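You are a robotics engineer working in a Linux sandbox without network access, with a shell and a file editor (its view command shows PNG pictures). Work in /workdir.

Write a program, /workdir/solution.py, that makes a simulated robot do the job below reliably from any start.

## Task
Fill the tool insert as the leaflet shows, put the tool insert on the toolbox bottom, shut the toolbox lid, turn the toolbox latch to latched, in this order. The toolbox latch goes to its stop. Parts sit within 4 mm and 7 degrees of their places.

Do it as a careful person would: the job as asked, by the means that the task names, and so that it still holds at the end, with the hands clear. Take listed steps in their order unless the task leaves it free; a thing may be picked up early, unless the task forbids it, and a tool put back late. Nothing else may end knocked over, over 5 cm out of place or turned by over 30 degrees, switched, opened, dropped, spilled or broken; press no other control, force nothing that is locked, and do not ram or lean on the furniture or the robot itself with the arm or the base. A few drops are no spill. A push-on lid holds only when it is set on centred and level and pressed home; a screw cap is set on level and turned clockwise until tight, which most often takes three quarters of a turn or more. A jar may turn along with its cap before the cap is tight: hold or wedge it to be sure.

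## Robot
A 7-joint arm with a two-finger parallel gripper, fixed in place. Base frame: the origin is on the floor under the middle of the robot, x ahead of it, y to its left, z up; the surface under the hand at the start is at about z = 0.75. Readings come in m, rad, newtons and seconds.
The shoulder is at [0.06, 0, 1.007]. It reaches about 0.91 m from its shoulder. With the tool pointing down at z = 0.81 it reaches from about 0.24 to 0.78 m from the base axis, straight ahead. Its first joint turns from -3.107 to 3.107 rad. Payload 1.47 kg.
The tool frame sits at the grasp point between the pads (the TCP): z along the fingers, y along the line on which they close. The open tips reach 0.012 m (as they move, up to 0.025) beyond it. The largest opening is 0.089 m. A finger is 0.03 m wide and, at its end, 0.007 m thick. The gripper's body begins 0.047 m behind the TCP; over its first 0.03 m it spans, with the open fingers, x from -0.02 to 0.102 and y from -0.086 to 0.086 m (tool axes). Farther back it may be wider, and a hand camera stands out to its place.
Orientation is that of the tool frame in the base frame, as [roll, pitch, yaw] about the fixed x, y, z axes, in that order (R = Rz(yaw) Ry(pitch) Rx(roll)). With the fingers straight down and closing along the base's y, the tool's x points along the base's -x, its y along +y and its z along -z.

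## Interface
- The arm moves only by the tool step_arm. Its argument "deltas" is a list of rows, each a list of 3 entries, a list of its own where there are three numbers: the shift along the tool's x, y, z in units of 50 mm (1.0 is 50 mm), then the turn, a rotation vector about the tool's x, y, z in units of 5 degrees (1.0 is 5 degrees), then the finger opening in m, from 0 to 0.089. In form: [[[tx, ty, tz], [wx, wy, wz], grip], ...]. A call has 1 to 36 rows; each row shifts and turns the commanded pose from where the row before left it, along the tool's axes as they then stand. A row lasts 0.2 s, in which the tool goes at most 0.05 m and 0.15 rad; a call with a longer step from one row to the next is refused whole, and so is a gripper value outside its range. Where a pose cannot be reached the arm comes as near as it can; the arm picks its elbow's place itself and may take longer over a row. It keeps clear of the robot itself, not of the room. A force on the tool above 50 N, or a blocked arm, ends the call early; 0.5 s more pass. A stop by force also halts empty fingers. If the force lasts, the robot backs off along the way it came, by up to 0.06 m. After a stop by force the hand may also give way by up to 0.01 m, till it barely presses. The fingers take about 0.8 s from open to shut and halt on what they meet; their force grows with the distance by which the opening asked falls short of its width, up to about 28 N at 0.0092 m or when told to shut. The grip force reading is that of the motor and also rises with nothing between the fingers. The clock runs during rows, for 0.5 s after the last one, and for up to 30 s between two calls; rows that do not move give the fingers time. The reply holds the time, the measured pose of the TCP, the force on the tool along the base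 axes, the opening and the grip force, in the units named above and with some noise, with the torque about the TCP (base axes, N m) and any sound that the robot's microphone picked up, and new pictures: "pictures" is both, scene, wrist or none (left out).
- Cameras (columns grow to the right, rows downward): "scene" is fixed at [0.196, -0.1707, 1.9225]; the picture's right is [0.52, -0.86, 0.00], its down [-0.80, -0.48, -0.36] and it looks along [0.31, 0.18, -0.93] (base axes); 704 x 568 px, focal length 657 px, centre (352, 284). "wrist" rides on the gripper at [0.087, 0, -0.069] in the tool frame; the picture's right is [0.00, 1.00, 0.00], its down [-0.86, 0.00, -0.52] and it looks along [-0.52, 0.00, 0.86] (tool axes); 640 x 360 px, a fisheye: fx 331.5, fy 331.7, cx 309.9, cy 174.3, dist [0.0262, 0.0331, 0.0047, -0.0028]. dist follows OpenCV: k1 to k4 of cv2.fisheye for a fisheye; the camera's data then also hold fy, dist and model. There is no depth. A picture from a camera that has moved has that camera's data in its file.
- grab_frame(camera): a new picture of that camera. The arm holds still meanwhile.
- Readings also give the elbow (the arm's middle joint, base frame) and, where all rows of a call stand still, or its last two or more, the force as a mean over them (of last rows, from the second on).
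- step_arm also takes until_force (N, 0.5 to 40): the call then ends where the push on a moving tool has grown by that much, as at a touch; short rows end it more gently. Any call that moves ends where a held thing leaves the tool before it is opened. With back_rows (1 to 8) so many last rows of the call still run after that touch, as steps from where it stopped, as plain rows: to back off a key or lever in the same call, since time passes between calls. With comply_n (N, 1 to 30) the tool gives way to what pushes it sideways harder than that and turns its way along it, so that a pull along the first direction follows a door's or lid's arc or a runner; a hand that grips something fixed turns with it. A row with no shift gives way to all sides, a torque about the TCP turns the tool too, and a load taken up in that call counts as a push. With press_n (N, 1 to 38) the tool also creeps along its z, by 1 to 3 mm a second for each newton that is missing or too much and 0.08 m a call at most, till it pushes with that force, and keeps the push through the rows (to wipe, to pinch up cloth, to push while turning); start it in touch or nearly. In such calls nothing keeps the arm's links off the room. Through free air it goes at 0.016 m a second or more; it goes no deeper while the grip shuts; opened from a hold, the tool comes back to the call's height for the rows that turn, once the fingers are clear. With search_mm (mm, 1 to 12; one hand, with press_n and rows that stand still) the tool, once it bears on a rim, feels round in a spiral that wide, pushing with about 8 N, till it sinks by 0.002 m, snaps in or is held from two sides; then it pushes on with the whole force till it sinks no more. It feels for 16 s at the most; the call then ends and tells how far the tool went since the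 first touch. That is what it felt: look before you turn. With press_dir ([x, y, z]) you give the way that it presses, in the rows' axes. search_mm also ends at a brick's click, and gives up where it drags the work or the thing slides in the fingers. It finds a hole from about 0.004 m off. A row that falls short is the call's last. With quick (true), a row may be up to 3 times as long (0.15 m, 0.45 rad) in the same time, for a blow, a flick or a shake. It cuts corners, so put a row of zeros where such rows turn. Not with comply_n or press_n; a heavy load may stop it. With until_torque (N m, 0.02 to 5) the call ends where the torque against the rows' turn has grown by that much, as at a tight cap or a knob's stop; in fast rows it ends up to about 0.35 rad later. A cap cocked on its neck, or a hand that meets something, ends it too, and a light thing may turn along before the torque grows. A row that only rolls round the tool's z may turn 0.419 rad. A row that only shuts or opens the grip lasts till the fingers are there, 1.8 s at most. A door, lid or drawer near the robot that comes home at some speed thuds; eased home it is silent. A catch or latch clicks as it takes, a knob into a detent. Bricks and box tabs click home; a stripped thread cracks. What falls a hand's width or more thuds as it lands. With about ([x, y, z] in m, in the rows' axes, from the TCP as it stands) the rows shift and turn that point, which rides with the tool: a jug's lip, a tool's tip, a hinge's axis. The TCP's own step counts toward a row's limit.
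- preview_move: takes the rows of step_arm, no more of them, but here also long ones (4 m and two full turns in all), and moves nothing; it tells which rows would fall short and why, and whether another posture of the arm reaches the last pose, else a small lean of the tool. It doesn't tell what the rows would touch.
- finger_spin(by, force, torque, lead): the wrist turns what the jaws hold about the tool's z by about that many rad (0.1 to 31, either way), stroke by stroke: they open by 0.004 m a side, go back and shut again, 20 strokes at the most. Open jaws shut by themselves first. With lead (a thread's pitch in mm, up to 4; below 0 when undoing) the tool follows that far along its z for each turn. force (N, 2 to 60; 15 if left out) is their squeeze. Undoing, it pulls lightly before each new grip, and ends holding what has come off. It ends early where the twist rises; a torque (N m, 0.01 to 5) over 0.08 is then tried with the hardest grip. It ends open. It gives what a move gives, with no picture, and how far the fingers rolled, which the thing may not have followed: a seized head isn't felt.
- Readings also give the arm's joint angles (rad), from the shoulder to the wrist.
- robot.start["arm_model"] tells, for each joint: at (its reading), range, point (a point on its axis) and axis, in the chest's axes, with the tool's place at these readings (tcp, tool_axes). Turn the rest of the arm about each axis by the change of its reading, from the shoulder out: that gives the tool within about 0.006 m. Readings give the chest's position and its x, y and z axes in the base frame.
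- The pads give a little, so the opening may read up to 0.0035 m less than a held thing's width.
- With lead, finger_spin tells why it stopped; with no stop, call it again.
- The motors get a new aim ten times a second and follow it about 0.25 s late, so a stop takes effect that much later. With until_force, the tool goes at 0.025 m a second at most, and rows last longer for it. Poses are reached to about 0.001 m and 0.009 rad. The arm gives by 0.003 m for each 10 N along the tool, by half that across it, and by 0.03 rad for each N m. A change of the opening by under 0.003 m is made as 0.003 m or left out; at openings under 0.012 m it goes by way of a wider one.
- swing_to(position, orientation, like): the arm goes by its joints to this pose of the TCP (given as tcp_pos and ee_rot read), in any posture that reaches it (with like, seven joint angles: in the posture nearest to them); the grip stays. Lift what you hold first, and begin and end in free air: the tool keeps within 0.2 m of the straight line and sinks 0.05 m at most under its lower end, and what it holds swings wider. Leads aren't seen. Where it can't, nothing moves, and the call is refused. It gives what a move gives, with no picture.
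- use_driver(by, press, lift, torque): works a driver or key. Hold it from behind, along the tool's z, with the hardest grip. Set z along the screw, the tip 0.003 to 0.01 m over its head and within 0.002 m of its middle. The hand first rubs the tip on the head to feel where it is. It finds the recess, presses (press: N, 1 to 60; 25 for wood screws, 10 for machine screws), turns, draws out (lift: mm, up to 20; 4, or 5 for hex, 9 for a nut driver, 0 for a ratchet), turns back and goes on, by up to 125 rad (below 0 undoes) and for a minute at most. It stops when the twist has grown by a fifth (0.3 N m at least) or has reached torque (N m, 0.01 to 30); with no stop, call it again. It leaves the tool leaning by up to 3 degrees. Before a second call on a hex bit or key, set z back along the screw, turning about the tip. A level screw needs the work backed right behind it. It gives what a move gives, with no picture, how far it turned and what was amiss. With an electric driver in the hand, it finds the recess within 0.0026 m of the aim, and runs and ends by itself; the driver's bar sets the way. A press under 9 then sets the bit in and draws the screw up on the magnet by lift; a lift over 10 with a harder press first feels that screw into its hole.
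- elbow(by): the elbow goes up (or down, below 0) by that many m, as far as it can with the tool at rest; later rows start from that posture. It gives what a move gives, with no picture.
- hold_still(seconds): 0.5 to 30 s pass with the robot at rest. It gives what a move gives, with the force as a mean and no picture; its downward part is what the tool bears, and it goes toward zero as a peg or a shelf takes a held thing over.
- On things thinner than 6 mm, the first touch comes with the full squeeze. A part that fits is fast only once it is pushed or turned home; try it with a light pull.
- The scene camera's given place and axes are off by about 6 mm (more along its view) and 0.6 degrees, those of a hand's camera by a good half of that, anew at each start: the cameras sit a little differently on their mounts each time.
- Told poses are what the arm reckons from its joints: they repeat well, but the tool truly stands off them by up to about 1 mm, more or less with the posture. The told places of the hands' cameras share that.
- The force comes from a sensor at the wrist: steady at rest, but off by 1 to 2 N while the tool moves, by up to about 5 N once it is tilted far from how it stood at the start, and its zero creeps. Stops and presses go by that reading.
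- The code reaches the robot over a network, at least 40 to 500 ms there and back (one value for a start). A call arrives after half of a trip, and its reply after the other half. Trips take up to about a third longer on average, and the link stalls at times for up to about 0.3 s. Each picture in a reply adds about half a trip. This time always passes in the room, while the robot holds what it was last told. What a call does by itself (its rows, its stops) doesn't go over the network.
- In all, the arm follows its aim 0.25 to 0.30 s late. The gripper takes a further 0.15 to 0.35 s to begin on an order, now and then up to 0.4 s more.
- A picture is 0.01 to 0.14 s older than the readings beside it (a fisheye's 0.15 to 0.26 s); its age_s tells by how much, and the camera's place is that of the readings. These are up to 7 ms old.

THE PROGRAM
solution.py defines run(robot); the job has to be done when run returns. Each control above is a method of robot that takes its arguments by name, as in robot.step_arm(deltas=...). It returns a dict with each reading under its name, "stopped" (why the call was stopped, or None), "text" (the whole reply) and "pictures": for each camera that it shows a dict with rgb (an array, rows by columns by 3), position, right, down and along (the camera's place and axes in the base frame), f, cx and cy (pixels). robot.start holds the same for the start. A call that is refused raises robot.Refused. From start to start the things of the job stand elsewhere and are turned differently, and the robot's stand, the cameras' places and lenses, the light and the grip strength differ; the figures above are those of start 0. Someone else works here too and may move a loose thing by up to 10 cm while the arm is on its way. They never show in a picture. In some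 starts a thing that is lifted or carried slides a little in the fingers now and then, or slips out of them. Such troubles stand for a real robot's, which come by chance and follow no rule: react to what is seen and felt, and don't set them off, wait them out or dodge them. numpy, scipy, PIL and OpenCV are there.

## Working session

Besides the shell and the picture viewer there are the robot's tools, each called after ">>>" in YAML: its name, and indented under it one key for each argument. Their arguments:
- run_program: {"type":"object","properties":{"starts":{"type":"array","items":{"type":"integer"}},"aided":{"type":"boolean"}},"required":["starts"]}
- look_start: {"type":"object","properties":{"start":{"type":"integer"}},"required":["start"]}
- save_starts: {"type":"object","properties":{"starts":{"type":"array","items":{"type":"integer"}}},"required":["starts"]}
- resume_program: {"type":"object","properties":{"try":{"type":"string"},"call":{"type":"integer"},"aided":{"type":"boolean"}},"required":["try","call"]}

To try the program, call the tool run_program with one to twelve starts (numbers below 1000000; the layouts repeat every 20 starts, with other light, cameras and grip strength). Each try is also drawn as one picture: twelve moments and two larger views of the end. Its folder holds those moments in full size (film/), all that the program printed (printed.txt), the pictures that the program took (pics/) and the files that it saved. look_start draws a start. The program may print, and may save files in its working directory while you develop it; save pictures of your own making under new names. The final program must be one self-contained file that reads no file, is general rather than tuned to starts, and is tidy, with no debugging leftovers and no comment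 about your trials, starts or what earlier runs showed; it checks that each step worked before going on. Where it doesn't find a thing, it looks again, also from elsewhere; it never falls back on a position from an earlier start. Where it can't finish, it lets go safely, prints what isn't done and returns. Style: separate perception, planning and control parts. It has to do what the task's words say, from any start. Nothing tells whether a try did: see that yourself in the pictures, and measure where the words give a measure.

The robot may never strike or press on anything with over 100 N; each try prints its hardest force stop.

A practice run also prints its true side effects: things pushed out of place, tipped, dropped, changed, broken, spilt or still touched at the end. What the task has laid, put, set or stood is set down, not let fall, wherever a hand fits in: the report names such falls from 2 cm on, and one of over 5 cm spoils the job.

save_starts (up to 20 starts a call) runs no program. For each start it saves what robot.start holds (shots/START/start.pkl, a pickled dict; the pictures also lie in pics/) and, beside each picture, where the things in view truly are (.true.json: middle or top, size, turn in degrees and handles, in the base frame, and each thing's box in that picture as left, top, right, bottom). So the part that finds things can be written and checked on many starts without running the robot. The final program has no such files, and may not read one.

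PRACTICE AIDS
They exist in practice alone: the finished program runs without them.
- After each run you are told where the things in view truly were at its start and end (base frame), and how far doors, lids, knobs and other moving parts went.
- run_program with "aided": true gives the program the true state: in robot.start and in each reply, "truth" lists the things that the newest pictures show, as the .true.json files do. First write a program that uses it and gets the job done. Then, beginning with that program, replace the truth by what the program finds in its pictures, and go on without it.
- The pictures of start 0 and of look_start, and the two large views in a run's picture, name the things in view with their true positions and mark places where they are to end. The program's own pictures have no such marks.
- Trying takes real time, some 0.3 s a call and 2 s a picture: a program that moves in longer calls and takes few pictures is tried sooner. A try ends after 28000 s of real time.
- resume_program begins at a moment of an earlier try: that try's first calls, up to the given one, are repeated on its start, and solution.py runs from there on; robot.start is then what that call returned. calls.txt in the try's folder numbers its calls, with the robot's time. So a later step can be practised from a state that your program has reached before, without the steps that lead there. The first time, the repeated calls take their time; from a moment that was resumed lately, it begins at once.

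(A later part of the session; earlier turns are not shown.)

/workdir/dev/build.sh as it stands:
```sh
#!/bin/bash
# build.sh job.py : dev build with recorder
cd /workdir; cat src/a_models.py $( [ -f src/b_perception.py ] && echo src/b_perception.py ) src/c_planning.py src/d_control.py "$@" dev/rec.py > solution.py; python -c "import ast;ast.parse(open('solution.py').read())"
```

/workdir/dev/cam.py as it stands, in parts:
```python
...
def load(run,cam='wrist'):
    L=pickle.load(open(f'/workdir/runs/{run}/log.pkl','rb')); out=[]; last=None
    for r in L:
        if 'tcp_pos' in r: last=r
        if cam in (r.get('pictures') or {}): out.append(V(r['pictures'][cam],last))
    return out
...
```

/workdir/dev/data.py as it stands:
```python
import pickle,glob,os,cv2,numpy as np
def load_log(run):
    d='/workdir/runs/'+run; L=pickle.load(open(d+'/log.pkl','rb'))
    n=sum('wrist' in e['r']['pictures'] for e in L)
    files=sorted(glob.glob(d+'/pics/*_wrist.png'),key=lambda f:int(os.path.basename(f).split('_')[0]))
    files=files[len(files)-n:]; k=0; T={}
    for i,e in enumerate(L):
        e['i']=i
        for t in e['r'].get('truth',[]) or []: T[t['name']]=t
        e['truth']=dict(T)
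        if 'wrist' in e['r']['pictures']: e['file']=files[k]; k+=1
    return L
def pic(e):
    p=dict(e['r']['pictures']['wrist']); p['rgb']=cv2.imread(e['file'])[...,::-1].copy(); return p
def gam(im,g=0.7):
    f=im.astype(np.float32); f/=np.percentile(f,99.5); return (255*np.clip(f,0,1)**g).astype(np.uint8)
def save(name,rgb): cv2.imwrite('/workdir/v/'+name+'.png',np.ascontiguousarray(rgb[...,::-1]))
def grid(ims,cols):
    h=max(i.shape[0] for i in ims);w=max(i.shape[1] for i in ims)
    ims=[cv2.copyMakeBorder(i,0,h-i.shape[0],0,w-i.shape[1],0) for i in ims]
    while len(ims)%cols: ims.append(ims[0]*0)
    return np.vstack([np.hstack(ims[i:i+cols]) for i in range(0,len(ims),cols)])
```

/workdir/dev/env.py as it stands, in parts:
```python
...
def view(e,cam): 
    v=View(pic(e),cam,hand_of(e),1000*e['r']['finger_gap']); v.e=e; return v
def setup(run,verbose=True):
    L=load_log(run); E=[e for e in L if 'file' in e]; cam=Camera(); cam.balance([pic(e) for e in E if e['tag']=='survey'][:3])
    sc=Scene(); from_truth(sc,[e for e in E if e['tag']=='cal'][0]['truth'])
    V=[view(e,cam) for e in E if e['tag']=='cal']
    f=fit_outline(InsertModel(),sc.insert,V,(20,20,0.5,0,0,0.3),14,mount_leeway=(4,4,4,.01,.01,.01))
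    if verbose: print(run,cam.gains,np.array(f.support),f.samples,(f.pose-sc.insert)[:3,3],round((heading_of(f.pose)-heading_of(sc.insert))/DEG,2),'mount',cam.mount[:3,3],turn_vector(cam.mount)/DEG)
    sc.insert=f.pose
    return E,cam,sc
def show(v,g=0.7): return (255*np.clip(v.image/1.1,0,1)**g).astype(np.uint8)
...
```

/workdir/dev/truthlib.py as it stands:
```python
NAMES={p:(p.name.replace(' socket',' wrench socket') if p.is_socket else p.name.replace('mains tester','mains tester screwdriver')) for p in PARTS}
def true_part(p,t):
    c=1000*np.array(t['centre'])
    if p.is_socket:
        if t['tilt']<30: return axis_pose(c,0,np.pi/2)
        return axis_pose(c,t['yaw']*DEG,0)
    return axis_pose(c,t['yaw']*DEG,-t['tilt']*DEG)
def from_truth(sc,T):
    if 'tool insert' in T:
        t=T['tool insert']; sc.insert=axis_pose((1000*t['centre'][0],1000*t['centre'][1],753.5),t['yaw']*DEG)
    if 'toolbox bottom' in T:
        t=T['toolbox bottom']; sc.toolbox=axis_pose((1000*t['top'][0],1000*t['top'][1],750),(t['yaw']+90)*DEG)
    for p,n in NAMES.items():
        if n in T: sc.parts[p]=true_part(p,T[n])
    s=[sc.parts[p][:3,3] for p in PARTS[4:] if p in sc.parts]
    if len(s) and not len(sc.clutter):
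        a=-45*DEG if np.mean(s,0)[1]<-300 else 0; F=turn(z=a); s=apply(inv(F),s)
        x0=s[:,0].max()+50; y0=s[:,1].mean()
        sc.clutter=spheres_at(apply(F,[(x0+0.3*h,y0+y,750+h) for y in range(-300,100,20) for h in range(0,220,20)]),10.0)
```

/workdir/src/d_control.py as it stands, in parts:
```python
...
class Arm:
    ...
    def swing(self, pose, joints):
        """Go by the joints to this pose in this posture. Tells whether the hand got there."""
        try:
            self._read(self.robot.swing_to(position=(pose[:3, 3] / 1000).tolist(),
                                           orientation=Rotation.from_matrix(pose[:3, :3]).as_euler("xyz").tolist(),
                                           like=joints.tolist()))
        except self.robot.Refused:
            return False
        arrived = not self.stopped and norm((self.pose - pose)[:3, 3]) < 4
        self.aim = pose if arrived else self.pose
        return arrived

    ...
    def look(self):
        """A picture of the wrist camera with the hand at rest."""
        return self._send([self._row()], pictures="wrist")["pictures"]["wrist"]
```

View /workdir/start0/pics/000_scene.png

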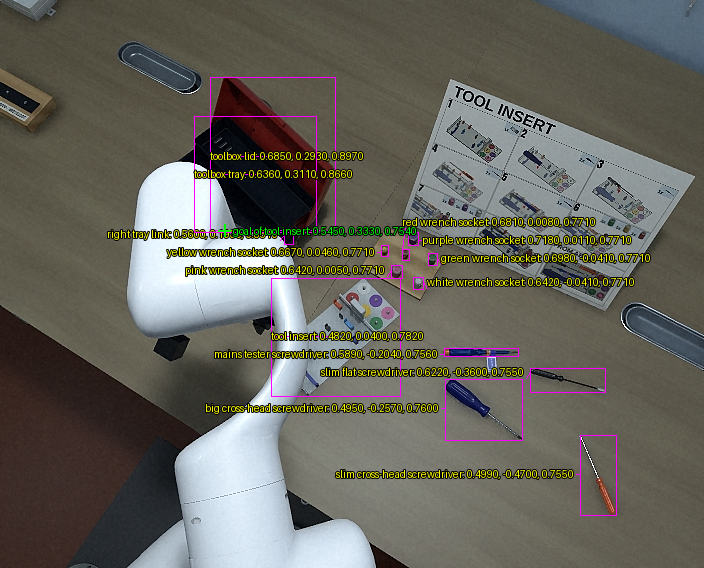

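View /workdir/start0/pics/000_wrist.png

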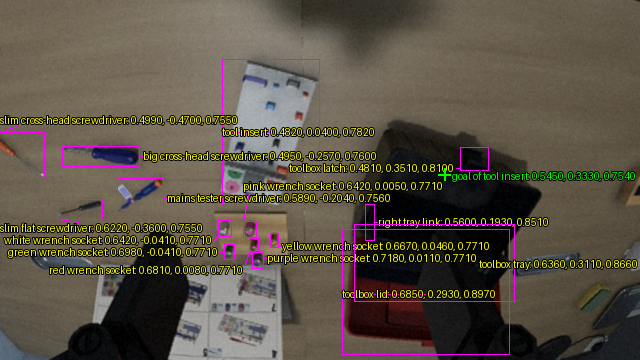

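```bash
cd /workdir && cat > dev/lay.py <<'E'
import json,pickle,numpy as np
for i in range(20):
    T={t['name']:t for f in ('scene','wrist') for t in json.load(open(f'/workdir/shots/{i}/pics/000_{f}.true.json'))['things']}
    s=pickle.load(open(f'/workdir/shots/{i}/start.pkl','rb'))
    def f(n,k='centre'):
        if n not in T: return '   --   '
        t=T[n]; c=t.get(k) or t.get('centre') or t.get('top'); return '%4d %4d %4d|'%(c[0]*1000,c[1]*1000,t.get('yaw',0))
    so=np.mean([t['centre'] for n,t in T.items() if 'socket' in n],0)
    print('%2d'%i,'I',f('tool insert'),'B',f('toolbox bottom','top'),'S %4d %4d|'%(so[0]*1000,so[1]*1000),*[f(n) for n in ('big cross-head screwdriver','slim flat screwdriver','slim cross-head screwdriver','mains tester screwdriver')],np.round(np.array(s['tcp_pos'])*1000).astype(int))
E
python dev/lay.py; ls runs/012_start2 | head; cat runs/012_start2/p.txt | cut -c1-150 | head -20
```

```text
 0 I  482   40  -17| B  545  333 -106| S  674   -2|  495 -257  -97|  622 -360  -75|  499 -470   47|  589 -204  -58| [ 355  106 1141]
 1 I  536   12 -178| B  608  371  -79| S  724   44|  523 -176  -62|  566 -320   44|  546 -402   54|  656 -220  -82| [ 379  363 1144]
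 2 I  527   45   90| B  589  385 -100| S  684   53|  502 -182  -93|  459 -279   94|  585 -398   35|  574 -190  -73| [ 380  -96 1211]
 3 I  483   42  -57| B  551  337  -74| S  663    9|  461 -176  -68|  450 -411   95|  611 -429   17|  545 -186  -84| [ 377  107 1173]
 4 I  484 -340 -129| B  731 -155 -136| S  574 -434|  280 -447 -100|  321 -581   49|  123 -643  -34|  435 -524 -133| [ 408   47 1159]
 5 I  480   31    5| B  565  289  -96| S  672    2|  479 -205  -80|  605 -352   45|  537 -455   44|  620 -146  -68| [ 396  239 1198]
 6 I  529    8  -83| B  566  331  -63| S  668    5|  491 -210  -78|  489 -421   45|  631 -493   39|  619 -248  -73| [ 394 -242 1212]
 7 I  596   -9  -92| B  627  292 -107| S  724    5|  515 -226  -79|  535 -403   77|  674 -452   71|  664 -268  -40| [ 391   93 1132]
 8 I  507    8   70| B  548  338  -68| S  666   11|  482 -221  -68|  523 -359  173|  515 -453   25|  618 -229  -28| [ 390   36 1156]
 9 I  578  -98  -83| B  633  230 -118| S  720  -93|  538 -320  -72|  588 -490   89|  538 -539   71|  627 -326  -76| [ 363   84 1150]
10 I  577   -5 -100| B  630  291  -99| S  721  -29|  501 -235 -103|  633 -423   92|  573 -522   13|  659 -266  -40| [ 290  297 1200]
11 I  525  104  -84| B  559  421 -114| S  668  106|  464 -120  -72|  611 -269   93|  611 -386   12|  605  -99  -32| [ 465  262 1163]
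12 I  579   15  -95| B  637  342 -109| S  724   15|  521 -216  -81|  528 -403   87|  619 -437   63|  613 -207  -70| [ 401  232 1172]
13 I  538    8  -83| B    --    S  669    5|  496 -227  -79|  503 -404   63|  634 -460   69|  599 -238  -50| [ 336  415 1122]
14 I  584   93  -87| B  639  391  -97| S  721  108|  532 -142  -73|  621 -270 -157|  542 -349   12|  656 -136  -55| [ 391    9 1165]
15 I  544   23  -91| B  590  335  -75| S  669    4|  504 -223  -88|  451 -328   97|  501 -464   20|  628 -178  -65| [ 314  -66 1201]
16 I  574   39  -84| B  617  344  -86| S  723    4|  512 -211  -69|  545 -351  167|  599 -453   62|  627 -189  -42| [ 351  264 1212]
17 I  525   43  -94| B  590  335  -69| S  666    5|  459 -193  -66|  552 -325   70|  587 -454   39|  635 -177  -23| [ 442 -208 1114]
18 I  530  -63  -37| B  603  295  -73| S  712  -36|  523 -280  -84|  607 -465   32|  589 -528   20|  679 -330  -41| [ 356 -295 1127]
19 I  585  -29  -90| B  623  271  -99| S  702  -50|  517 -246  -58|  654 -358  -22|  577 -507    2|  672 -228  -67| [ 378  104 1200]
calls.txt
film
film.png
log.pkl
p.txt
pics
printed.txt
solution.py
   #0 start 0  t 0.0 [379.7, -96.5, 1211.3] F [0.0, 0.0, 0.0] g 88.8 0.1 q [-1.78, -0.74, 0.76, 1.64, 0.55, 2.02, 2.23] PIC  
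   #1 swing 0  t 3.5 [512.1, 261.3, 1115.6] F [0.1, -0.3, 0.0] g 88.8 0.1 q [0.52, -0.25, 0.0, 2.09, 0.0, 0.76, -0.0]   
   #2 step_ 1  t 4.3 [512.2, 260.8, 1115.9] F [0.03, -0.29, -0.09] g 88.8 0.1 q [0.52, -0.25, 0.0, 2.09, 0.0, 0.76, -0.0] PIC  
   #3 swing 0  t 6.0 [579.6, -46.8, 1116.2] F [-0.1, -0.4, 0.3] g 88.8 0.1 q [-0.08, -0.25, -0.01, 2.09, -0.01, 0.76, 0.0]   
   #4 step_ 1  t 6.9 [579.7, -45.5, 1116.1] F [-0.09, -0.37, 0.17] g 88.8 0.1 q [-0.08, -0.25, -0.01, 2.09, -0.01, 0.76, 0.0] PIC  
   #5 swing 0  t 8.4 [458.8, -336.7, 1115.9] F [-0.4, -0.1, 0.3] g 88.8 0.1 q [-0.67, -0.25, -0.03, 2.08, -0.0, 0.77, 0.0]   
   #6 step_ 1  t 9.3 [460.2, -335.9, 1116.1] F [-0.11, -0.4, 0.34] g 88.8 0.0 q [-0.67, -0.25, -0.03, 2.08, -0.01, 0.77, 0.01] PIC  
   #7 swing 0  t 11.6 [239.8, -490.8, 1116.0] F [0.1, -0.3, 0.3] g 88.8 0.1 q [-1.22, -0.25, 0.0, 2.08, -0.0, 0.76, 0.0]   
   #8 step_ 1  t 13.2 [238.0, -490.7, 1116.0] F [0.08, -0.26, 0.33] g 88.8 0.0 q [-1.22, -0.25, -0.0, 2.09, 0.0, 0.76, -0.0] PIC  
   #9 swing 0  t 16.2 [526.8, 92.0, 846.4] F [-0.1, 0.0, -0.1] g 88.8 0.1 q [0.08, 0.18, 0.03, 2.21, 0.37, 0.76, -1.74]   
   #10 step_ 1  t 17.1 [526.8, 91.8, 847.0] F [-0.01, 0.13, -0.13] g 88.8 0.1 q [0.08, 0.18, 0.03, 2.21, 0.37, 0.76, -1.74] PIC  
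   #11 swing 0  t 19.2 [540.3, 104.9, 846.7] F [0.2, 0.2, 0.0] g 88.8 0.1 q [-0.16, 0.44, 0.4, 1.83, -0.12, 1.17, -2.86]   
   #12 step_ 1  t 20.1 [540.4, 104.9, 846.8] F [0.12, 0.31, -0.01] g 88.8 0.0 q [-0.16, 0.44, 0.4, 1.83, -0.12, 1.17, -2.85] PIC  
   #13 swing 0  t 21.1 [539.8, 104.4, 870.4] F [0.2, 0.1, -0.1] g 88.8 0.0 q [-0.17, 0.4, 0.41, 1.81, -0.1, 1.22, -2.86]   
   #14 swing 0  t 25.5 [513.6, 104.3, 870.4] F [0.0, -0.1, 0.0] g 88.8 0.0 q [0.12, -0.01, 0.12, 2.45, -0.14, 0.45, 0.36]   
   #15 swing 0  t 26.5 [513.8, 104.5, 847.1] F [-0.1, -0.2, 0.1] g 88.8 0.1 q [0.11, 0.04, 0.12, 2.47, -0.18, 0.38, 0.39]   
   #16 step_ 1  t 27.4 [513.7, 104.6, 847.1] F [-0.09, -0.19, 0.07] g 88.8 0.0 q [0.11, 0.04, 0.12, 2.47, -0.18, 0.38, 0.39] PIC  
   #17 swing 0  t 30.2 [527.1, 117.7, 846.6] F [0.1, -0.4, 0.2] g 88.8 0.1 q [0.34, 0.26, -0.0, 2.08, -0.31, 0.92, 2.12]   
   #18 step_ 1  t 31.0 [527.3, 117.8, 846.9] F [0.09, -0.17, 0.26] g 88.8 0.1 q [0.34, 0.26, -0.0, 2.08, -0.31, 0.92, 2.12] PIC  
   #19 swing 0  t 36.2 [463.2, -180.1, 826.0] F [-0.1, -0.4, 0.1] g 88.8 0.0 q [-0.39, 0.04, 0.06, 2.57, 1.46, 0.14, -1.7]   
```

```bash
cd /workdir && cat > dev/t3.py <<'E'
from env import *
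E,cam,sc=setup('012_start2')
ims=[show(view(e,cam)) for e in E if e['tag'] in('survey','box')]
save('a',grid(ims,3))
E
cd dev && python t3.py
```

```text
012_start2 [1.02 1.   0.97] [1.   0.99 1.   0.91] 849 [-0.71  0.45  0.06] -0.25 mount [ 0.96 -1.92  3.95] [0.   0.29 0.07]
```

View /workdir/v/a.png

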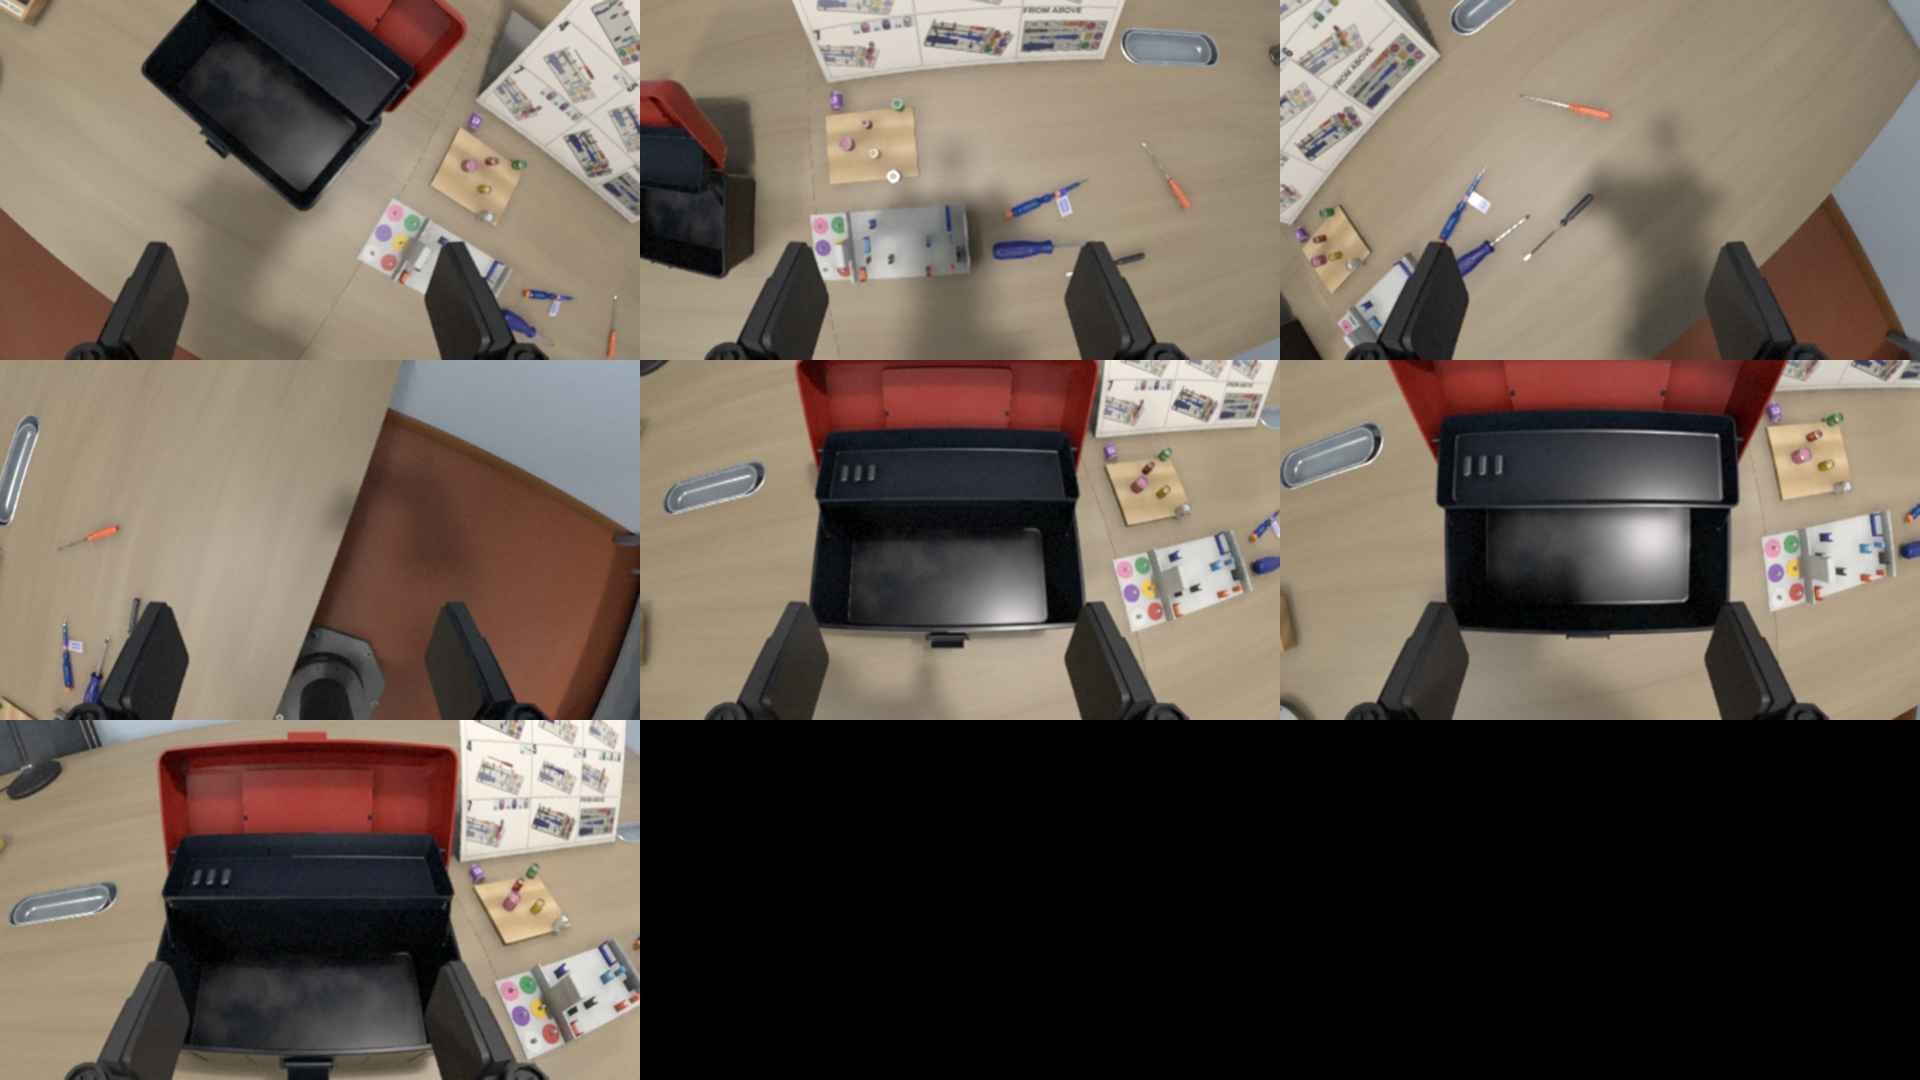

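```bash
cd /workdir && sed -i 's/norm((self.pose - pose)\[:3, 3\]) < 4/norm((self.pose - pose)[:3, 3]) < 8/; s/return self._send(\[self._row()\], pictures="wrist")/return self._send([self._row()] * 3, pictures="wrist")/' src/d_control.py && dev/build.sh dev/truthlib.py dev/c1.py && cp -r src /workdir/src_old
```

```text
(no output)
```

>>> run_program:
  starts: [24,39,21,23,27,28,31,38]
  aided: true

```text
start 24: the program ran to its end; ended at 221 s after 79 calls; force stops 0; side effects: none; picture: runs/013_start24/film.png
truly, at the start (base frame, m): tool insert middle [0.484, -0.34, 0.782], turned -129.0 degrees; big cross-head screwdriver middle [0.28, -0.447, 0.76], turned -100.0 degrees; mains tester screwdriver middle [0.435, -0.524, 0.756], turned -133.0 degrees; slim flat screwdriver middle [0.321, -0.581, 0.755], turned 49.0 degrees; slim cross-head screwdriver middle [0.123, -0.643, 0.755], turned -34.0 degrees; red wrench socket middle [0.603, -0.455, 0.771], turned -135.0 degrees; yellow wrench socket middle [0.586, -0.37, 0.771], turned -71.0 degrees; green wrench socket middle [0.571, -0.487, 0.771], turned -135.0 degrees; white wrench socket middle [0.552, -0.463, 0.771], turned 27.0 degrees; purple wrench socket middle [0.586, -0.428, 0.771], turned 139.0 degrees; pink wrench socket middle [0.547, -0.404, 0.771], turned 140.0 degrees; toolbox bottom top [0.731, -0.155, 0.754], turned -136.0 degrees; toolbox lid middle [0.833, -0.26, 0.897], turned to 120.0 degrees (shut 0.0, open 120.0); toolbox latch middle [0.685, -0.108, 0.81], turned to 160.0 degrees (shut 0.0, open 160.0)
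truly, at the end (base frame, m): tool insert middle [0.484, -0.34, 0.782], turned -129.0 degrees; big cross-head screwdriver middle [0.28, -0.447, 0.76], turned -100.0 degrees; mains tester screwdriver middle [0.435, -0.524, 0.756], turned -133.0 degrees; slim flat screwdriver middle [0.321, -0.581, 0.755], turned 49.0 degrees; slim cross-head screwdriver middle [0.123, -0.643, 0.755], turned -34.0 degrees; red wrench socket middle [0.603, -0.455, 0.771], turned -135.0 degrees; yellow wrench socket middle [0.586, -0.37, 0.771], turned -71.0 degrees; green wrench socket middle [0.571, -0.487, 0.771], turned -135.0 degrees; white wrench socket middle [0.552, -0.463, 0.771], turned 27.0 degrees; purple wrench socket middle [0.586, -0.428, 0.771], turned 139.0 degrees; pink wrench socket middle [0.547, -0.404, 0.771], turned 140.0 degrees; toolbox bottom top [0.731, -0.155, 0.754], turned -136.0 degrees; toolbox lid middle [0.833, -0.26, 0.897], turned to 120.0 degrees (shut 0.0, open 120.0); toolbox latch middle [0.685, -0.108, 0.81], turned to 160.0 degrees (shut 0.0, open 160.0); toolbox tray middle [0.799, -0.22, 0.866], turned to 120.0 degrees (shut 0.0, open 120.0); toolbox middle [0.737, -0.161, 0.797], turned -136.0 degrees
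truly, parts that move: toolbox lid turns from 0 (shut) to 120 (open) degrees: 120 at the start, 120 to 120 on the way, 120 at the end; toolbox latch turns from 0 (shut) to 160 (open) degrees: 160 at the start, 160 to 160 on the way, 160 at the end; right tray link turns from 0 (shut) to 120 (open) degrees: 120 at the start, 120 to 120 on the way, 120 at the end; toolbox tray turns from 0 (shut) to 120 (open) degrees: 120 at the start, 120 to 120 on the way, 120 at the end; tester flag label turns from 0 (shut) to 170 (open) degrees: 4 at the start, 4 to 4 on the way, 4 at the end; left tray link turns from 0 (shut) to 120 (open) degrees: 120 at the start, 120 to 120 on the way, 120 at the end

start 39: the program ran to its end; ended at 189 s after 82 calls; force stops 0; side effects: none; picture: runs/013_start39/film.png
truly, at the start (base frame, m): tool insert middle [0.585, -0.029, 0.782], turned -90.0 degrees; big cross-head screwdriver middle [0.517, -0.246, 0.76], turned -58.0 degrees; mains tester screwdriver middle [0.672, -0.228, 0.756], turned -67.0 degrees; slim flat screwdriver middle [0.654, -0.358, 0.755], turned -22.0 degrees; slim cross-head screwdriver middle [0.577, -0.507, 0.755], turned 2.0 degrees; red wrench socket middle [0.671, -0.083, 0.771], turned 169.0 degrees; yellow wrench socket middle [0.692, 0.001, 0.771], turned -90.0 degrees; green wrench socket middle [0.748, -0.091, 0.771], turned -90.0 degrees; white wrench socket middle [0.707, -0.083, 0.771], turned 32.0 degrees; purple wrench socket middle [0.748, 0.001, 0.771], turned -90.0 degrees; pink wrench socket middle [0.651, -0.046, 0.759], turned 89.0 degrees; toolbox bottom top [0.623, 0.271, 0.754], turned -99.0 degrees; toolbox lid middle [0.767, 0.247, 0.897], turned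 to 120.0 degrees (shut 0.0, open 120.0); toolbox latch middle [0.558, 0.281, 0.81], turned to 160.0 degrees (shut 0.0, open 160.0); right tray link middle [0.655, 0.134, 0.851], turned to 120.0 degrees (shut 0.0, open 120.0)
truly, at the end (base frame, m): tool insert middle [0.585, -0.029, 0.782], turned -90.0 degrees; big cross-head screwdriver middle [0.517, -0.246, 0.76], turned -58.0 degrees; mains tester screwdriver middle [0.672, -0.228, 0.756], turned -67.0 degrees; slim flat screwdriver middle [0.654, -0.358, 0.755], turned -22.0 degrees; slim cross-head screwdriver middle [0.577, -0.507, 0.755], turned 2.0 degrees; red wrench socket middle [0.671, -0.083, 0.771], turned 169.0 degrees; yellow wrench socket middle [0.692, 0.001, 0.771], turned -90.0 degrees; green wrench socket middle [0.748, -0.091, 0.771], turned -90.0 degrees; white wrench socket middle [0.693, -0.022, 0.771], turned 35.0 degrees; purple wrench socket middle [0.748, 0.001, 0.771], turned -90.0 degrees; pink wrench socket middle [0.651, -0.046, 0.759], turned 89.0 degrees; toolbox bottom top [0.623, 0.271, 0.754], turned -99.0 degrees; toolbox lid middle [0.767, 0.247, 0.897], turned to 120.0 degrees (shut 0.0, open 120.0); toolbox latch middle [0.558, 0.281, 0.81], turned to 160.0 degrees (shut 0.0, open 160.0); toolbox tray middle [0.717, 0.26, 0.866], turned to 120.0 degrees (shut 0.0, open 120.0); toolbox middle [0.631, 0.27, 0.797], turned -99.0 degrees
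truly, parts that move: toolbox lid turns from 0 (shut) to 120 (open) degrees: 120 at the start, 120 to 120 on the way, 120 at the end; toolbox latch turns from 0 (shut) to 160 (open) degrees: 160 at the start, 160 to 160 on the way, 160 at the end; right tray link turns from 0 (shut) to 120 (open) degrees: 120 at the start, 120 to 120 on the way, 120 at the end; toolbox tray turns from 0 (shut) to 120 (open) degrees: 120 at the start, 120 to 120 on the way, 120 at the end; tester flag label turns from 0 (shut) to 170 (open) degrees: 4 at the start, 4 to 4 on the way, 4 at the end

start 21: the program ran to its end; ended at 189 s after 84 calls; force stops 0; side effects: none; picture: runs/013_start21/film.png
truly, at the start (base frame, m): tool insert middle [0.536, 0.012, 0.782], turned -178.0 degrees; big cross-head screwdriver middle [0.523, -0.176, 0.76], turned -62.0 degrees; mains tester screwdriver middle [0.656, -0.22, 0.756], turned -82.0 degrees; slim flat screwdriver middle [0.566, -0.32, 0.755], turned 44.0 degrees; slim cross-head screwdriver middle [0.546, -0.402, 0.755], turned 54.0 degrees; red wrench socket middle [0.732, 0.046, 0.771], turned 34.0 degrees; yellow wrench socket middle [0.763, 0.054, 0.771], turned -146.0 degrees; green wrench socket middle [0.748, 0.009, 0.771], turned -90.0 degrees; white wrench socket middle [0.692, 0.009, 0.771], turned -90.0 degrees; purple wrench socket middle [0.719, 0.094, 0.771], turned 119.0 degrees; pink wrench socket middle [0.692, 0.055, 0.771], turned -90.0 degrees; toolbox bottom top [0.608, 0.371, 0.754], turned -79.0 degrees; toolbox lid middle [0.751, 0.4, 0.897], turned to 120.0 degrees (shut 0.0, open 120.0); toolbox latch middle [0.543, 0.358, 0.81], turned to 160.0 degrees (shut 0.0, open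 160.0); tester flag label middle [0.639, -0.241, 0.754], turned to 4.0 degrees (shut 0.0, open 170.0)
truly, at the end (base frame, m): tool insert middle [0.536, 0.012, 0.782], turned -178.0 degrees; big cross-head screwdriver middle [0.523, -0.176, 0.76], turned -62.0 degrees; mains tester screwdriver middle [0.656, -0.22, 0.756], turned -82.0 degrees; slim flat screwdriver middle [0.566, -0.32, 0.755], turned 44.0 degrees; slim cross-head screwdriver middle [0.546, -0.402, 0.755], turned 54.0 degrees; red wrench socket middle [0.732, 0.046, 0.771], turned 34.0 degrees; yellow wrench socket middle [0.763, 0.054, 0.771], turned -146.0 degrees; green wrench socket middle [0.748, 0.009, 0.771], turned -90.0 degrees; white wrench socket middle [0.692, 0.009, 0.771], turned -90.0 degrees; purple wrench socket middle [0.719, 0.094, 0.771], turned 119.0 degrees; pink wrench socket middle [0.692, 0.055, 0.771], turned -90.0 degrees; toolbox bottom top [0.608, 0.371, 0.754], turned -79.0 degrees; toolbox lid middle [0.751, 0.4, 0.897], turned to 120.0 degrees (shut 0.0, open 120.0); toolbox latch middle [0.543, 0.358, 0.81], turned to 160.0 degrees (shut 0.0, open 160.0); toolbox tray middle [0.699, 0.394, 0.866], turned to 120.0 degrees (shut 0.0, open 120.0); toolbox middle [0.615, 0.373, 0.797], turned -79.0 degrees
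truly, parts that move: toolbox lid turns from 0 (shut) to 120 (open) degrees: 120 at the start, 120 to 120 on the way, 120 at the end; toolbox latch turns from 0 (shut) to 160 (open) degrees: 160 at the start, 160 to 160 on the way, 160 at the end; tester flag label turns from 0 (shut) to 170 (open) degrees: 4 at the start, 4 to 4 on the way, 4 at the end; right tray link turns from 0 (shut) to 120 (open) degrees: 120 at the start, 120 to 120 on the way, 120 at the end; toolbox tray turns from 0 (shut) to 120 (open) degrees: 120 at the start, 120 to 120 on the way, 120 at the end

start 23: the program ran to its end; ended at 196 s after 76 calls; force stops 0; side effects: none; picture: runs/013_start23/film.png
truly, at the start (base frame, m): tool insert middle [0.483, 0.042, 0.782], turned -57.0 degrees; big cross-head screwdriver middle [0.461, -0.176, 0.76], turned -68.0 degrees; mains tester screwdriver middle [0.545, -0.186, 0.756], turned -84.0 degrees; slim flat screwdriver middle [0.45, -0.411, 0.755], turned 95.0 degrees; slim cross-head screwdriver middle [0.611, -0.429, 0.755], turned 17.0 degrees; red wrench socket middle [0.698, 0.005, 0.771], turned -90.0 degrees; yellow wrench socket middle [0.642, 0.051, 0.771], turned -90.0 degrees; green wrench socket middle [0.667, -0.004, 0.771], turned -146.0 degrees; white wrench socket middle [0.655, -0.042, 0.771], turned -169.0 degrees; purple wrench socket middle [0.693, 0.036, 0.771], turned -134.0 degrees; pink wrench socket middle [0.627, 0.012, 0.771], turned -157.0 degrees; toolbox bottom top [0.551, 0.337, 0.754], turned -74.0 degrees; toolbox lid middle [0.691, 0.377, 0.897], turned to 120.0 degrees (shut 0.0, open 120.0); toolbox latch middle [0.487, 0.319, 0.81], turned to 160.0 degrees (shut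 0.0, open 160.0)
truly, at the end (base frame, m): tool insert middle [0.483, 0.042, 0.782], turned -57.0 degrees; big cross-head screwdriver middle [0.461, -0.176, 0.76], turned -68.0 degrees; mains tester screwdriver middle [0.545, -0.186, 0.756], turned -84.0 degrees; slim flat screwdriver middle [0.45, -0.411, 0.755], turned 95.0 degrees; slim cross-head screwdriver middle [0.611, -0.429, 0.755], turned 17.0 degrees; red wrench socket middle [0.698, 0.005, 0.771], turned -90.0 degrees; yellow wrench socket middle [0.642, 0.051, 0.771], turned -90.0 degrees; green wrench socket middle [0.667, -0.004, 0.771], turned -146.0 degrees; white wrench socket middle [0.655, -0.042, 0.771], turned -169.0 degrees; purple wrench socket middle [0.693, 0.036, 0.771], turned -134.0 degrees; pink wrench socket middle [0.627, 0.012, 0.771], turned -157.0 degrees; toolbox bottom top [0.551, 0.337, 0.754], turned -74.0 degrees; toolbox lid middle [0.691, 0.377, 0.897], turned to 120.0 degrees (shut 0.0, open 120.0); toolbox latch middle [0.487, 0.319, 0.81], turned to 160.0 degrees (shut 0.0, open 160.0); toolbox tray middle [0.64, 0.367, 0.866], turned to 120.0 degrees (shut 0.0, open 120.0); toolbox middle [0.559, 0.339, 0.797], turned -74.0 degrees
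truly, parts that move: toolbox lid turns from 0 (shut) to 120 (open) degrees: 120 at the start, 120 to 120 on the way, 120 at the end; toolbox latch turns from 0 (shut) to 160 (open) degrees: 160 at the start, 160 to 160 on the way, 160 at the end; right tray link turns from 0 (shut) to 120 (open) degrees: 120 at the start, 120 to 120 on the way, 120 at the end; toolbox tray turns from 0 (shut) to 120 (open) degrees: 120 at the start, 120 to 120 on the way, 120 at the end; tester flag label turns from 0 (shut) to 170 (open) degrees: 4 at the start, 4 to 4 on the way, 4 at the end; left tray link turns from 0 (shut) to 120 (open) degrees: 120 at the start, 120 to 120 on the way, 120 at the end

start 27: the program ran to its end; ended at 177 s after 75 calls; force stops 0; side effects: none; picture: runs/013_start27/film.png
truly, at the start (base frame, m): tool insert middle [0.596, -0.009, 0.782], turned -92.0 degrees; big cross-head screwdriver middle [0.515, -0.226, 0.76], turned -79.0 degrees; mains tester screwdriver middle [0.664, -0.267, 0.756], turned -40.0 degrees; slim flat screwdriver middle [0.535, -0.403, 0.755], turned 78.0 degrees; slim cross-head screwdriver middle [0.674, -0.452, 0.755], turned 71.0 degrees; red wrench socket middle [0.763, -0.005, 0.771], turned -124.0 degrees; yellow wrench socket middle [0.692, 0.051, 0.771], turned -90.0 degrees; green wrench socket middle [0.748, -0.041, 0.771], turned -90.0 degrees; white wrench socket middle [0.692, -0.041, 0.771], turned -90.0 degrees; purple wrench socket middle [0.748, 0.051, 0.771], turned -90.0 degrees; pink wrench socket middle [0.706, 0.021, 0.771], turned -3.0 degrees; toolbox bottom top [0.627, 0.293, 0.754], turned -107.0 degrees; toolbox lid middle [0.767, 0.251, 0.897], turned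 to 120.0 degrees (shut 0.0, open 120.0); toolbox latch middle [0.564, 0.312, 0.81], turned to 160.0 degrees (shut 0.0, open 160.0); right tray link middle [0.641, 0.153, 0.851], turned to 120.0 degrees (shut 0.0, open 120.0)
truly, at the end (base frame, m): tool insert middle [0.596, -0.009, 0.782], turned -92.0 degrees; big cross-head screwdriver middle [0.515, -0.226, 0.76], turned -79.0 degrees; mains tester screwdriver middle [0.664, -0.267, 0.756], turned -40.0 degrees; slim flat screwdriver middle [0.535, -0.403, 0.755], turned 78.0 degrees; slim cross-head screwdriver middle [0.674, -0.452, 0.755], turned 71.0 degrees; red wrench socket middle [0.763, -0.005, 0.771], turned -124.0 degrees; yellow wrench socket middle [0.692, 0.051, 0.771], turned -90.0 degrees; green wrench socket middle [0.748, -0.041, 0.771], turned -90.0 degrees; white wrench socket middle [0.692, -0.041, 0.771], turned -90.0 degrees; purple wrench socket middle [0.748, 0.051, 0.771], turned -90.0 degrees; pink wrench socket middle [0.706, 0.021, 0.771], turned -3.0 degrees; toolbox bottom top [0.627, 0.293, 0.754], turned -107.0 degrees; toolbox lid middle [0.767, 0.251, 0.897], turned to 120.0 degrees (shut 0.0, open 120.0); toolbox latch middle [0.564, 0.312, 0.81], turned to 160.0 degrees (shut 0.0, open 160.0); toolbox tray middle [0.719, 0.27, 0.866], turned to 120.0 degrees (shut 0.0, open 120.0); toolbox middle [0.635, 0.29, 0.797], turned -107.0 degrees
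truly, parts that move: toolbox lid turns from 0 (shut) to 120 (open) degrees: 120 at the start, 120 to 120 on the way, 120 at the end; toolbox latch turns from 0 (shut) to 160 (open) degrees: 160 at the start, 160 to 160 on the way, 160 at the end; right tray link turns from 0 (shut) to 120 (open) degrees: 120 at the start, 120 to 120 on the way, 120 at the end; toolbox tray turns from 0 (shut) to 120 (open) degrees: 120 at the start, 120 to 120 on the way, 120 at the end; tester flag label turns from 0 (shut) to 170 (open) degrees: 4 at the start, 4 to 4 on the way, 4 at the end; left tray link turns from 0 (shut) to 120 (open) degrees: 120 at the start, 120 to 120 on the way, 120 at the end

start 28: the program ran to its end; ended at 195 s after 80 calls; force stops 0; side effects: none; picture: runs/013_start28/film.png
truly, at the start (base frame, m): tool insert middle [0.507, 0.008, 0.782], turned 70.0 degrees; big cross-head screwdriver middle [0.482, -0.221, 0.76], turned -68.0 degrees; mains tester screwdriver middle [0.618, -0.229, 0.756], turned -28.0 degrees; slim flat screwdriver middle [0.523, -0.358, 0.755], turned 173.0 degrees; slim cross-head screwdriver middle [0.515, -0.453, 0.755], turned 25.0 degrees; red wrench socket middle [0.717, -0.012, 0.771], turned 11.0 degrees; yellow wrench socket middle [0.672, 0.014, 0.771], turned 174.0 degrees; green wrench socket middle [0.63, 0.054, 0.771], turned -55.0 degrees; white wrench socket middle [0.642, -0.041, 0.771], turned -90.0 degrees; purple wrench socket middle [0.698, 0.051, 0.771], turned -90.0 degrees; pink wrench socket middle [0.642, 0.005, 0.771], turned -90.0 degrees; toolbox bottom top [0.548, 0.338, 0.754], turned -68.0 degrees; toolbox lid middle [0.683, 0.393, 0.897], turned to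 120.0 degrees (shut 0.0, open 120.0); toolbox latch middle [0.487, 0.313, 0.81], turned to 160.0 degrees (shut 0.0, open 160.0)
truly, at the end (base frame, m): tool insert middle [0.507, 0.008, 0.782], turned 70.0 degrees; slim flat screwdriver middle [0.523, -0.358, 0.755], turned 173.0 degrees; slim cross-head screwdriver middle [0.515, -0.453, 0.755], turned 25.0 degrees; red wrench socket middle [0.717, -0.012, 0.771], turned 11.0 degrees; yellow wrench socket middle [0.672, 0.014, 0.771], turned 174.0 degrees; green wrench socket middle [0.63, 0.054, 0.771], turned -55.0 degrees; white wrench socket middle [0.642, -0.041, 0.771], turned -90.0 degrees; purple wrench socket middle [0.698, 0.051, 0.771], turned -90.0 degrees; pink wrench socket middle [0.642, 0.005, 0.771], turned -90.0 degrees; toolbox bottom top [0.548, 0.338, 0.754], turned -68.0 degrees; toolbox lid middle [0.683, 0.393, 0.897], turned to 120.0 degrees (shut 0.0, open 120.0); toolbox latch middle [0.487, 0.313, 0.81], turned to 160.0 degrees (shut 0.0, open 160.0); toolbox tray middle [0.634, 0.377, 0.866], turned to 120.0 degrees (shut 0.0, open 120.0); toolbox middle [0.556, 0.341, 0.797], turned -68.0 degrees; left tray link middle [0.548, 0.478, 0.851], turned to 120.0 degrees (shut 0.0, open 120.0); right tray link middle [0.647, 0.237, 0.851], turned to 120.0 degrees (shut 0.0, open 120.0)
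truly, parts that move: toolbox lid turns from 0 (shut) to 120 (open) degrees: 120 at the start, 120 to 120 on the way, 120 at the end; toolbox latch turns from 0 (shut) to 160 (open) degrees: 160 at the start, 160 to 160 on the way, 160 at the end; right tray link turns from 0 (shut) to 120 (open) degrees: 120 at the start, 120 to 120 on the way, 120 at the end; toolbox tray turns from 0 (shut) to 120 (open) degrees: 120 at the start, 120 to 120 on the way, 120 at the end; tester flag label turns from 0 (shut) to 170 (open) degrees: 4 at the start, 4 to 4 on the way, 4 at the end; left tray link turns from 0 (shut) to 120 (open) degrees: 120 at the start, 120 to 120 on the way, 120 at the end

start 31: the program ran to its end; ended at 211 s after 82 calls; force stops 0; side effects: none; picture: runs/013_start31/film.png
truly, at the start (base frame, m): tool insert middle [0.525, 0.104, 0.782], turned -84.0 degrees; big cross-head screwdriver middle [0.464, -0.12, 0.76], turned -72.0 degrees; mains tester screwdriver middle [0.605, -0.099, 0.756], turned -32.0 degrees; slim flat screwdriver middle [0.611, -0.269, 0.755], turned 93.0 degrees; slim cross-head screwdriver middle [0.611, -0.386, 0.755], turned 12.0 degrees; red wrench socket middle [0.698, 0.105, 0.771], turned -90.0 degrees; yellow wrench socket middle [0.642, 0.151, 0.771], turned -90.0 degrees; green wrench socket middle [0.687, 0.07, 0.771], turned -72.0 degrees; white wrench socket middle [0.642, 0.059, 0.771], turned -90.0 degrees; purple wrench socket middle [0.698, 0.151, 0.771], turned -90.0 degrees; pink wrench socket middle [0.642, 0.105, 0.771], turned -90.0 degrees; toolbox bottom top [0.559, 0.421, 0.754], turned -114.0 degrees; toolbox lid middle [0.693, 0.363, 0.897], turned to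 120.0 degrees (shut 0.0, open 120.0); toolbox latch middle [0.499, 0.448, 0.81], turned to 160.0 degrees (shut 0.0, open 160.0); right tray link middle [0.555, 0.281, 0.851], turned to 120.0 degrees (shut 0.0, open 120.0)
truly, at the end (base frame, m): tool insert middle [0.525, 0.104, 0.782], turned -84.0 degrees; big cross-head screwdriver middle [0.464, -0.12, 0.76], turned -72.0 degrees; mains tester screwdriver middle [0.605, -0.099, 0.756], turned -32.0 degrees; slim flat screwdriver middle [0.611, -0.269, 0.755], turned 93.0 degrees; slim cross-head screwdriver middle [0.611, -0.386, 0.755], turned 12.0 degrees; red wrench socket middle [0.698, 0.105, 0.771], turned -90.0 degrees; yellow wrench socket middle [0.642, 0.151, 0.771], turned -90.0 degrees; green wrench socket middle [0.687, 0.07, 0.771], turned -72.0 degrees; white wrench socket middle [0.642, 0.059, 0.771], turned -90.0 degrees; purple wrench socket middle [0.698, 0.151, 0.771], turned -90.0 degrees; pink wrench socket middle [0.642, 0.105, 0.771], turned -90.0 degrees; toolbox bottom top [0.559, 0.421, 0.754], turned -114.0 degrees; toolbox lid middle [0.693, 0.363, 0.897], turned to 120.0 degrees (shut 0.0, open 120.0); toolbox latch middle [0.499, 0.448, 0.81], turned to 160.0 degrees (shut 0.0, open 160.0); toolbox tray middle [0.647, 0.387, 0.866], turned to 120.0 degrees (shut 0.0, open 120.0); toolbox middle [0.566, 0.418, 0.797], turned -114.0 degrees
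truly, parts that move: toolbox lid turns from 0 (shut) to 120 (open) degrees: 120 at the start, 120 to 120 on the way, 120 at the end; toolbox latch turns from 0 (shut) to 160 (open) degrees: 160 at the start, 160 to 160 on the way, 160 at the end; right tray link turns from 0 (shut) to 120 (open) degrees: 120 at the start, 120 to 120 on the way, 120 at the end; toolbox tray turns from 0 (shut) to 120 (open) degrees: 120 at the start, 120 to 120 on the way, 120 at the end; tester flag label turns from 0 (shut) to 170 (open) degrees: 4 at the start, 4 to 4 on the way, 4 at the end; left tray link turns from 0 (shut) to 120 (open) degrees: 120 at the start, 120 to 120 on the way, 120 at the end

start 38: the program ran to its end; ended at 170 s after 72 calls; force stops 0; side effects: none; picture: runs/013_start38/film.png
truly, at the start (base frame, m): tool insert middle [0.53, -0.063, 0.782], turned -37.0 degrees; big cross-head screwdriver middle [0.523, -0.28, 0.76], turned -84.0 degrees; mains tester screwdriver middle [0.679, -0.33, 0.756], turned -41.0 degrees; slim flat screwdriver middle [0.607, -0.465, 0.755], turned 32.0 degrees; slim cross-head screwdriver middle [0.589, -0.528, 0.755], turned 20.0 degrees; red wrench socket middle [0.737, -0.042, 0.771], turned 108.0 degrees; yellow wrench socket middle [0.674, 0.005, 0.771], turned -58.0 degrees; green wrench socket middle [0.745, -0.077, 0.771], turned -92.0 degrees; white wrench socket middle [0.689, -0.075, 0.771], turned -92.0 degrees; purple wrench socket middle [0.738, 0.001, 0.771], turned -144.0 degrees; pink wrench socket middle [0.691, -0.029, 0.771], turned -92.0 degrees; toolbox bottom top [0.603, 0.295, 0.754], turned -73.0 degrees; toolbox lid middle [0.743, 0.337, 0.897], turned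 to 120.0 degrees (shut 0.0, open 120.0); toolbox latch middle [0.54, 0.275, 0.81], turned to 160.0 degrees (shut 0.0, open 160.0)
truly, at the end (base frame, m): tool insert middle [0.53, -0.063, 0.782], turned -37.0 degrees; big cross-head screwdriver middle [0.523, -0.28, 0.76], turned -84.0 degrees; mains tester screwdriver middle [0.679, -0.33, 0.756], turned -41.0 degrees; slim flat screwdriver middle [0.607, -0.465, 0.755], turned 32.0 degrees; slim cross-head screwdriver middle [0.589, -0.528, 0.755], turned 20.0 degrees; red wrench socket middle [0.737, -0.042, 0.771], turned 108.0 degrees; yellow wrench socket middle [0.674, 0.005, 0.771], turned -58.0 degrees; green wrench socket middle [0.745, -0.077, 0.771], turned -92.0 degrees; white wrench socket middle [0.689, -0.075, 0.771], turned -92.0 degrees; purple wrench socket middle [0.738, 0.001, 0.771], turned -144.0 degrees; pink wrench socket middle [0.712, -0.007, 0.771], turned -93.0 degrees; toolbox bottom top [0.603, 0.295, 0.754], turned -73.0 degrees; toolbox lid middle [0.743, 0.337, 0.897], turned to 120.0 degrees (shut 0.0, open 120.0); toolbox latch middle [0.54, 0.275, 0.81], turned to 160.0 degrees (shut 0.0, open 160.0); toolbox tray middle [0.692, 0.326, 0.866], turned to 120.0 degrees (shut 0.0, open 120.0); toolbox middle [0.611, 0.297, 0.797], turned -73.0 degrees
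truly, parts that move: toolbox lid turns from 0 (shut) to 120 (open) degrees: 120 at the start, 120 to 120 on the way, 120 at the end; toolbox latch turns from 0 (shut) to 160 (open) degrees: 160 at the start, 160 to 160 on the way, 160 at the end; toolbox tray turns from 0 (shut) to 120 (open) degrees: 120 at the start, 120 to 120 on the way, 120 at the end; right tray link turns from 0 (shut) to 120 (open) degrees: 120 at the start, 120 to 120 on the way, 120 at the end; tester flag label turns from 0 (shut) to 170 (open) degrees: 4 at the start, 4 to 4 on the way, 4 at the end; left tray link turns from 0 (shut) to 120 (open) degrees: 120 at the start, 120 to 120 on the way, 120 at the end
```

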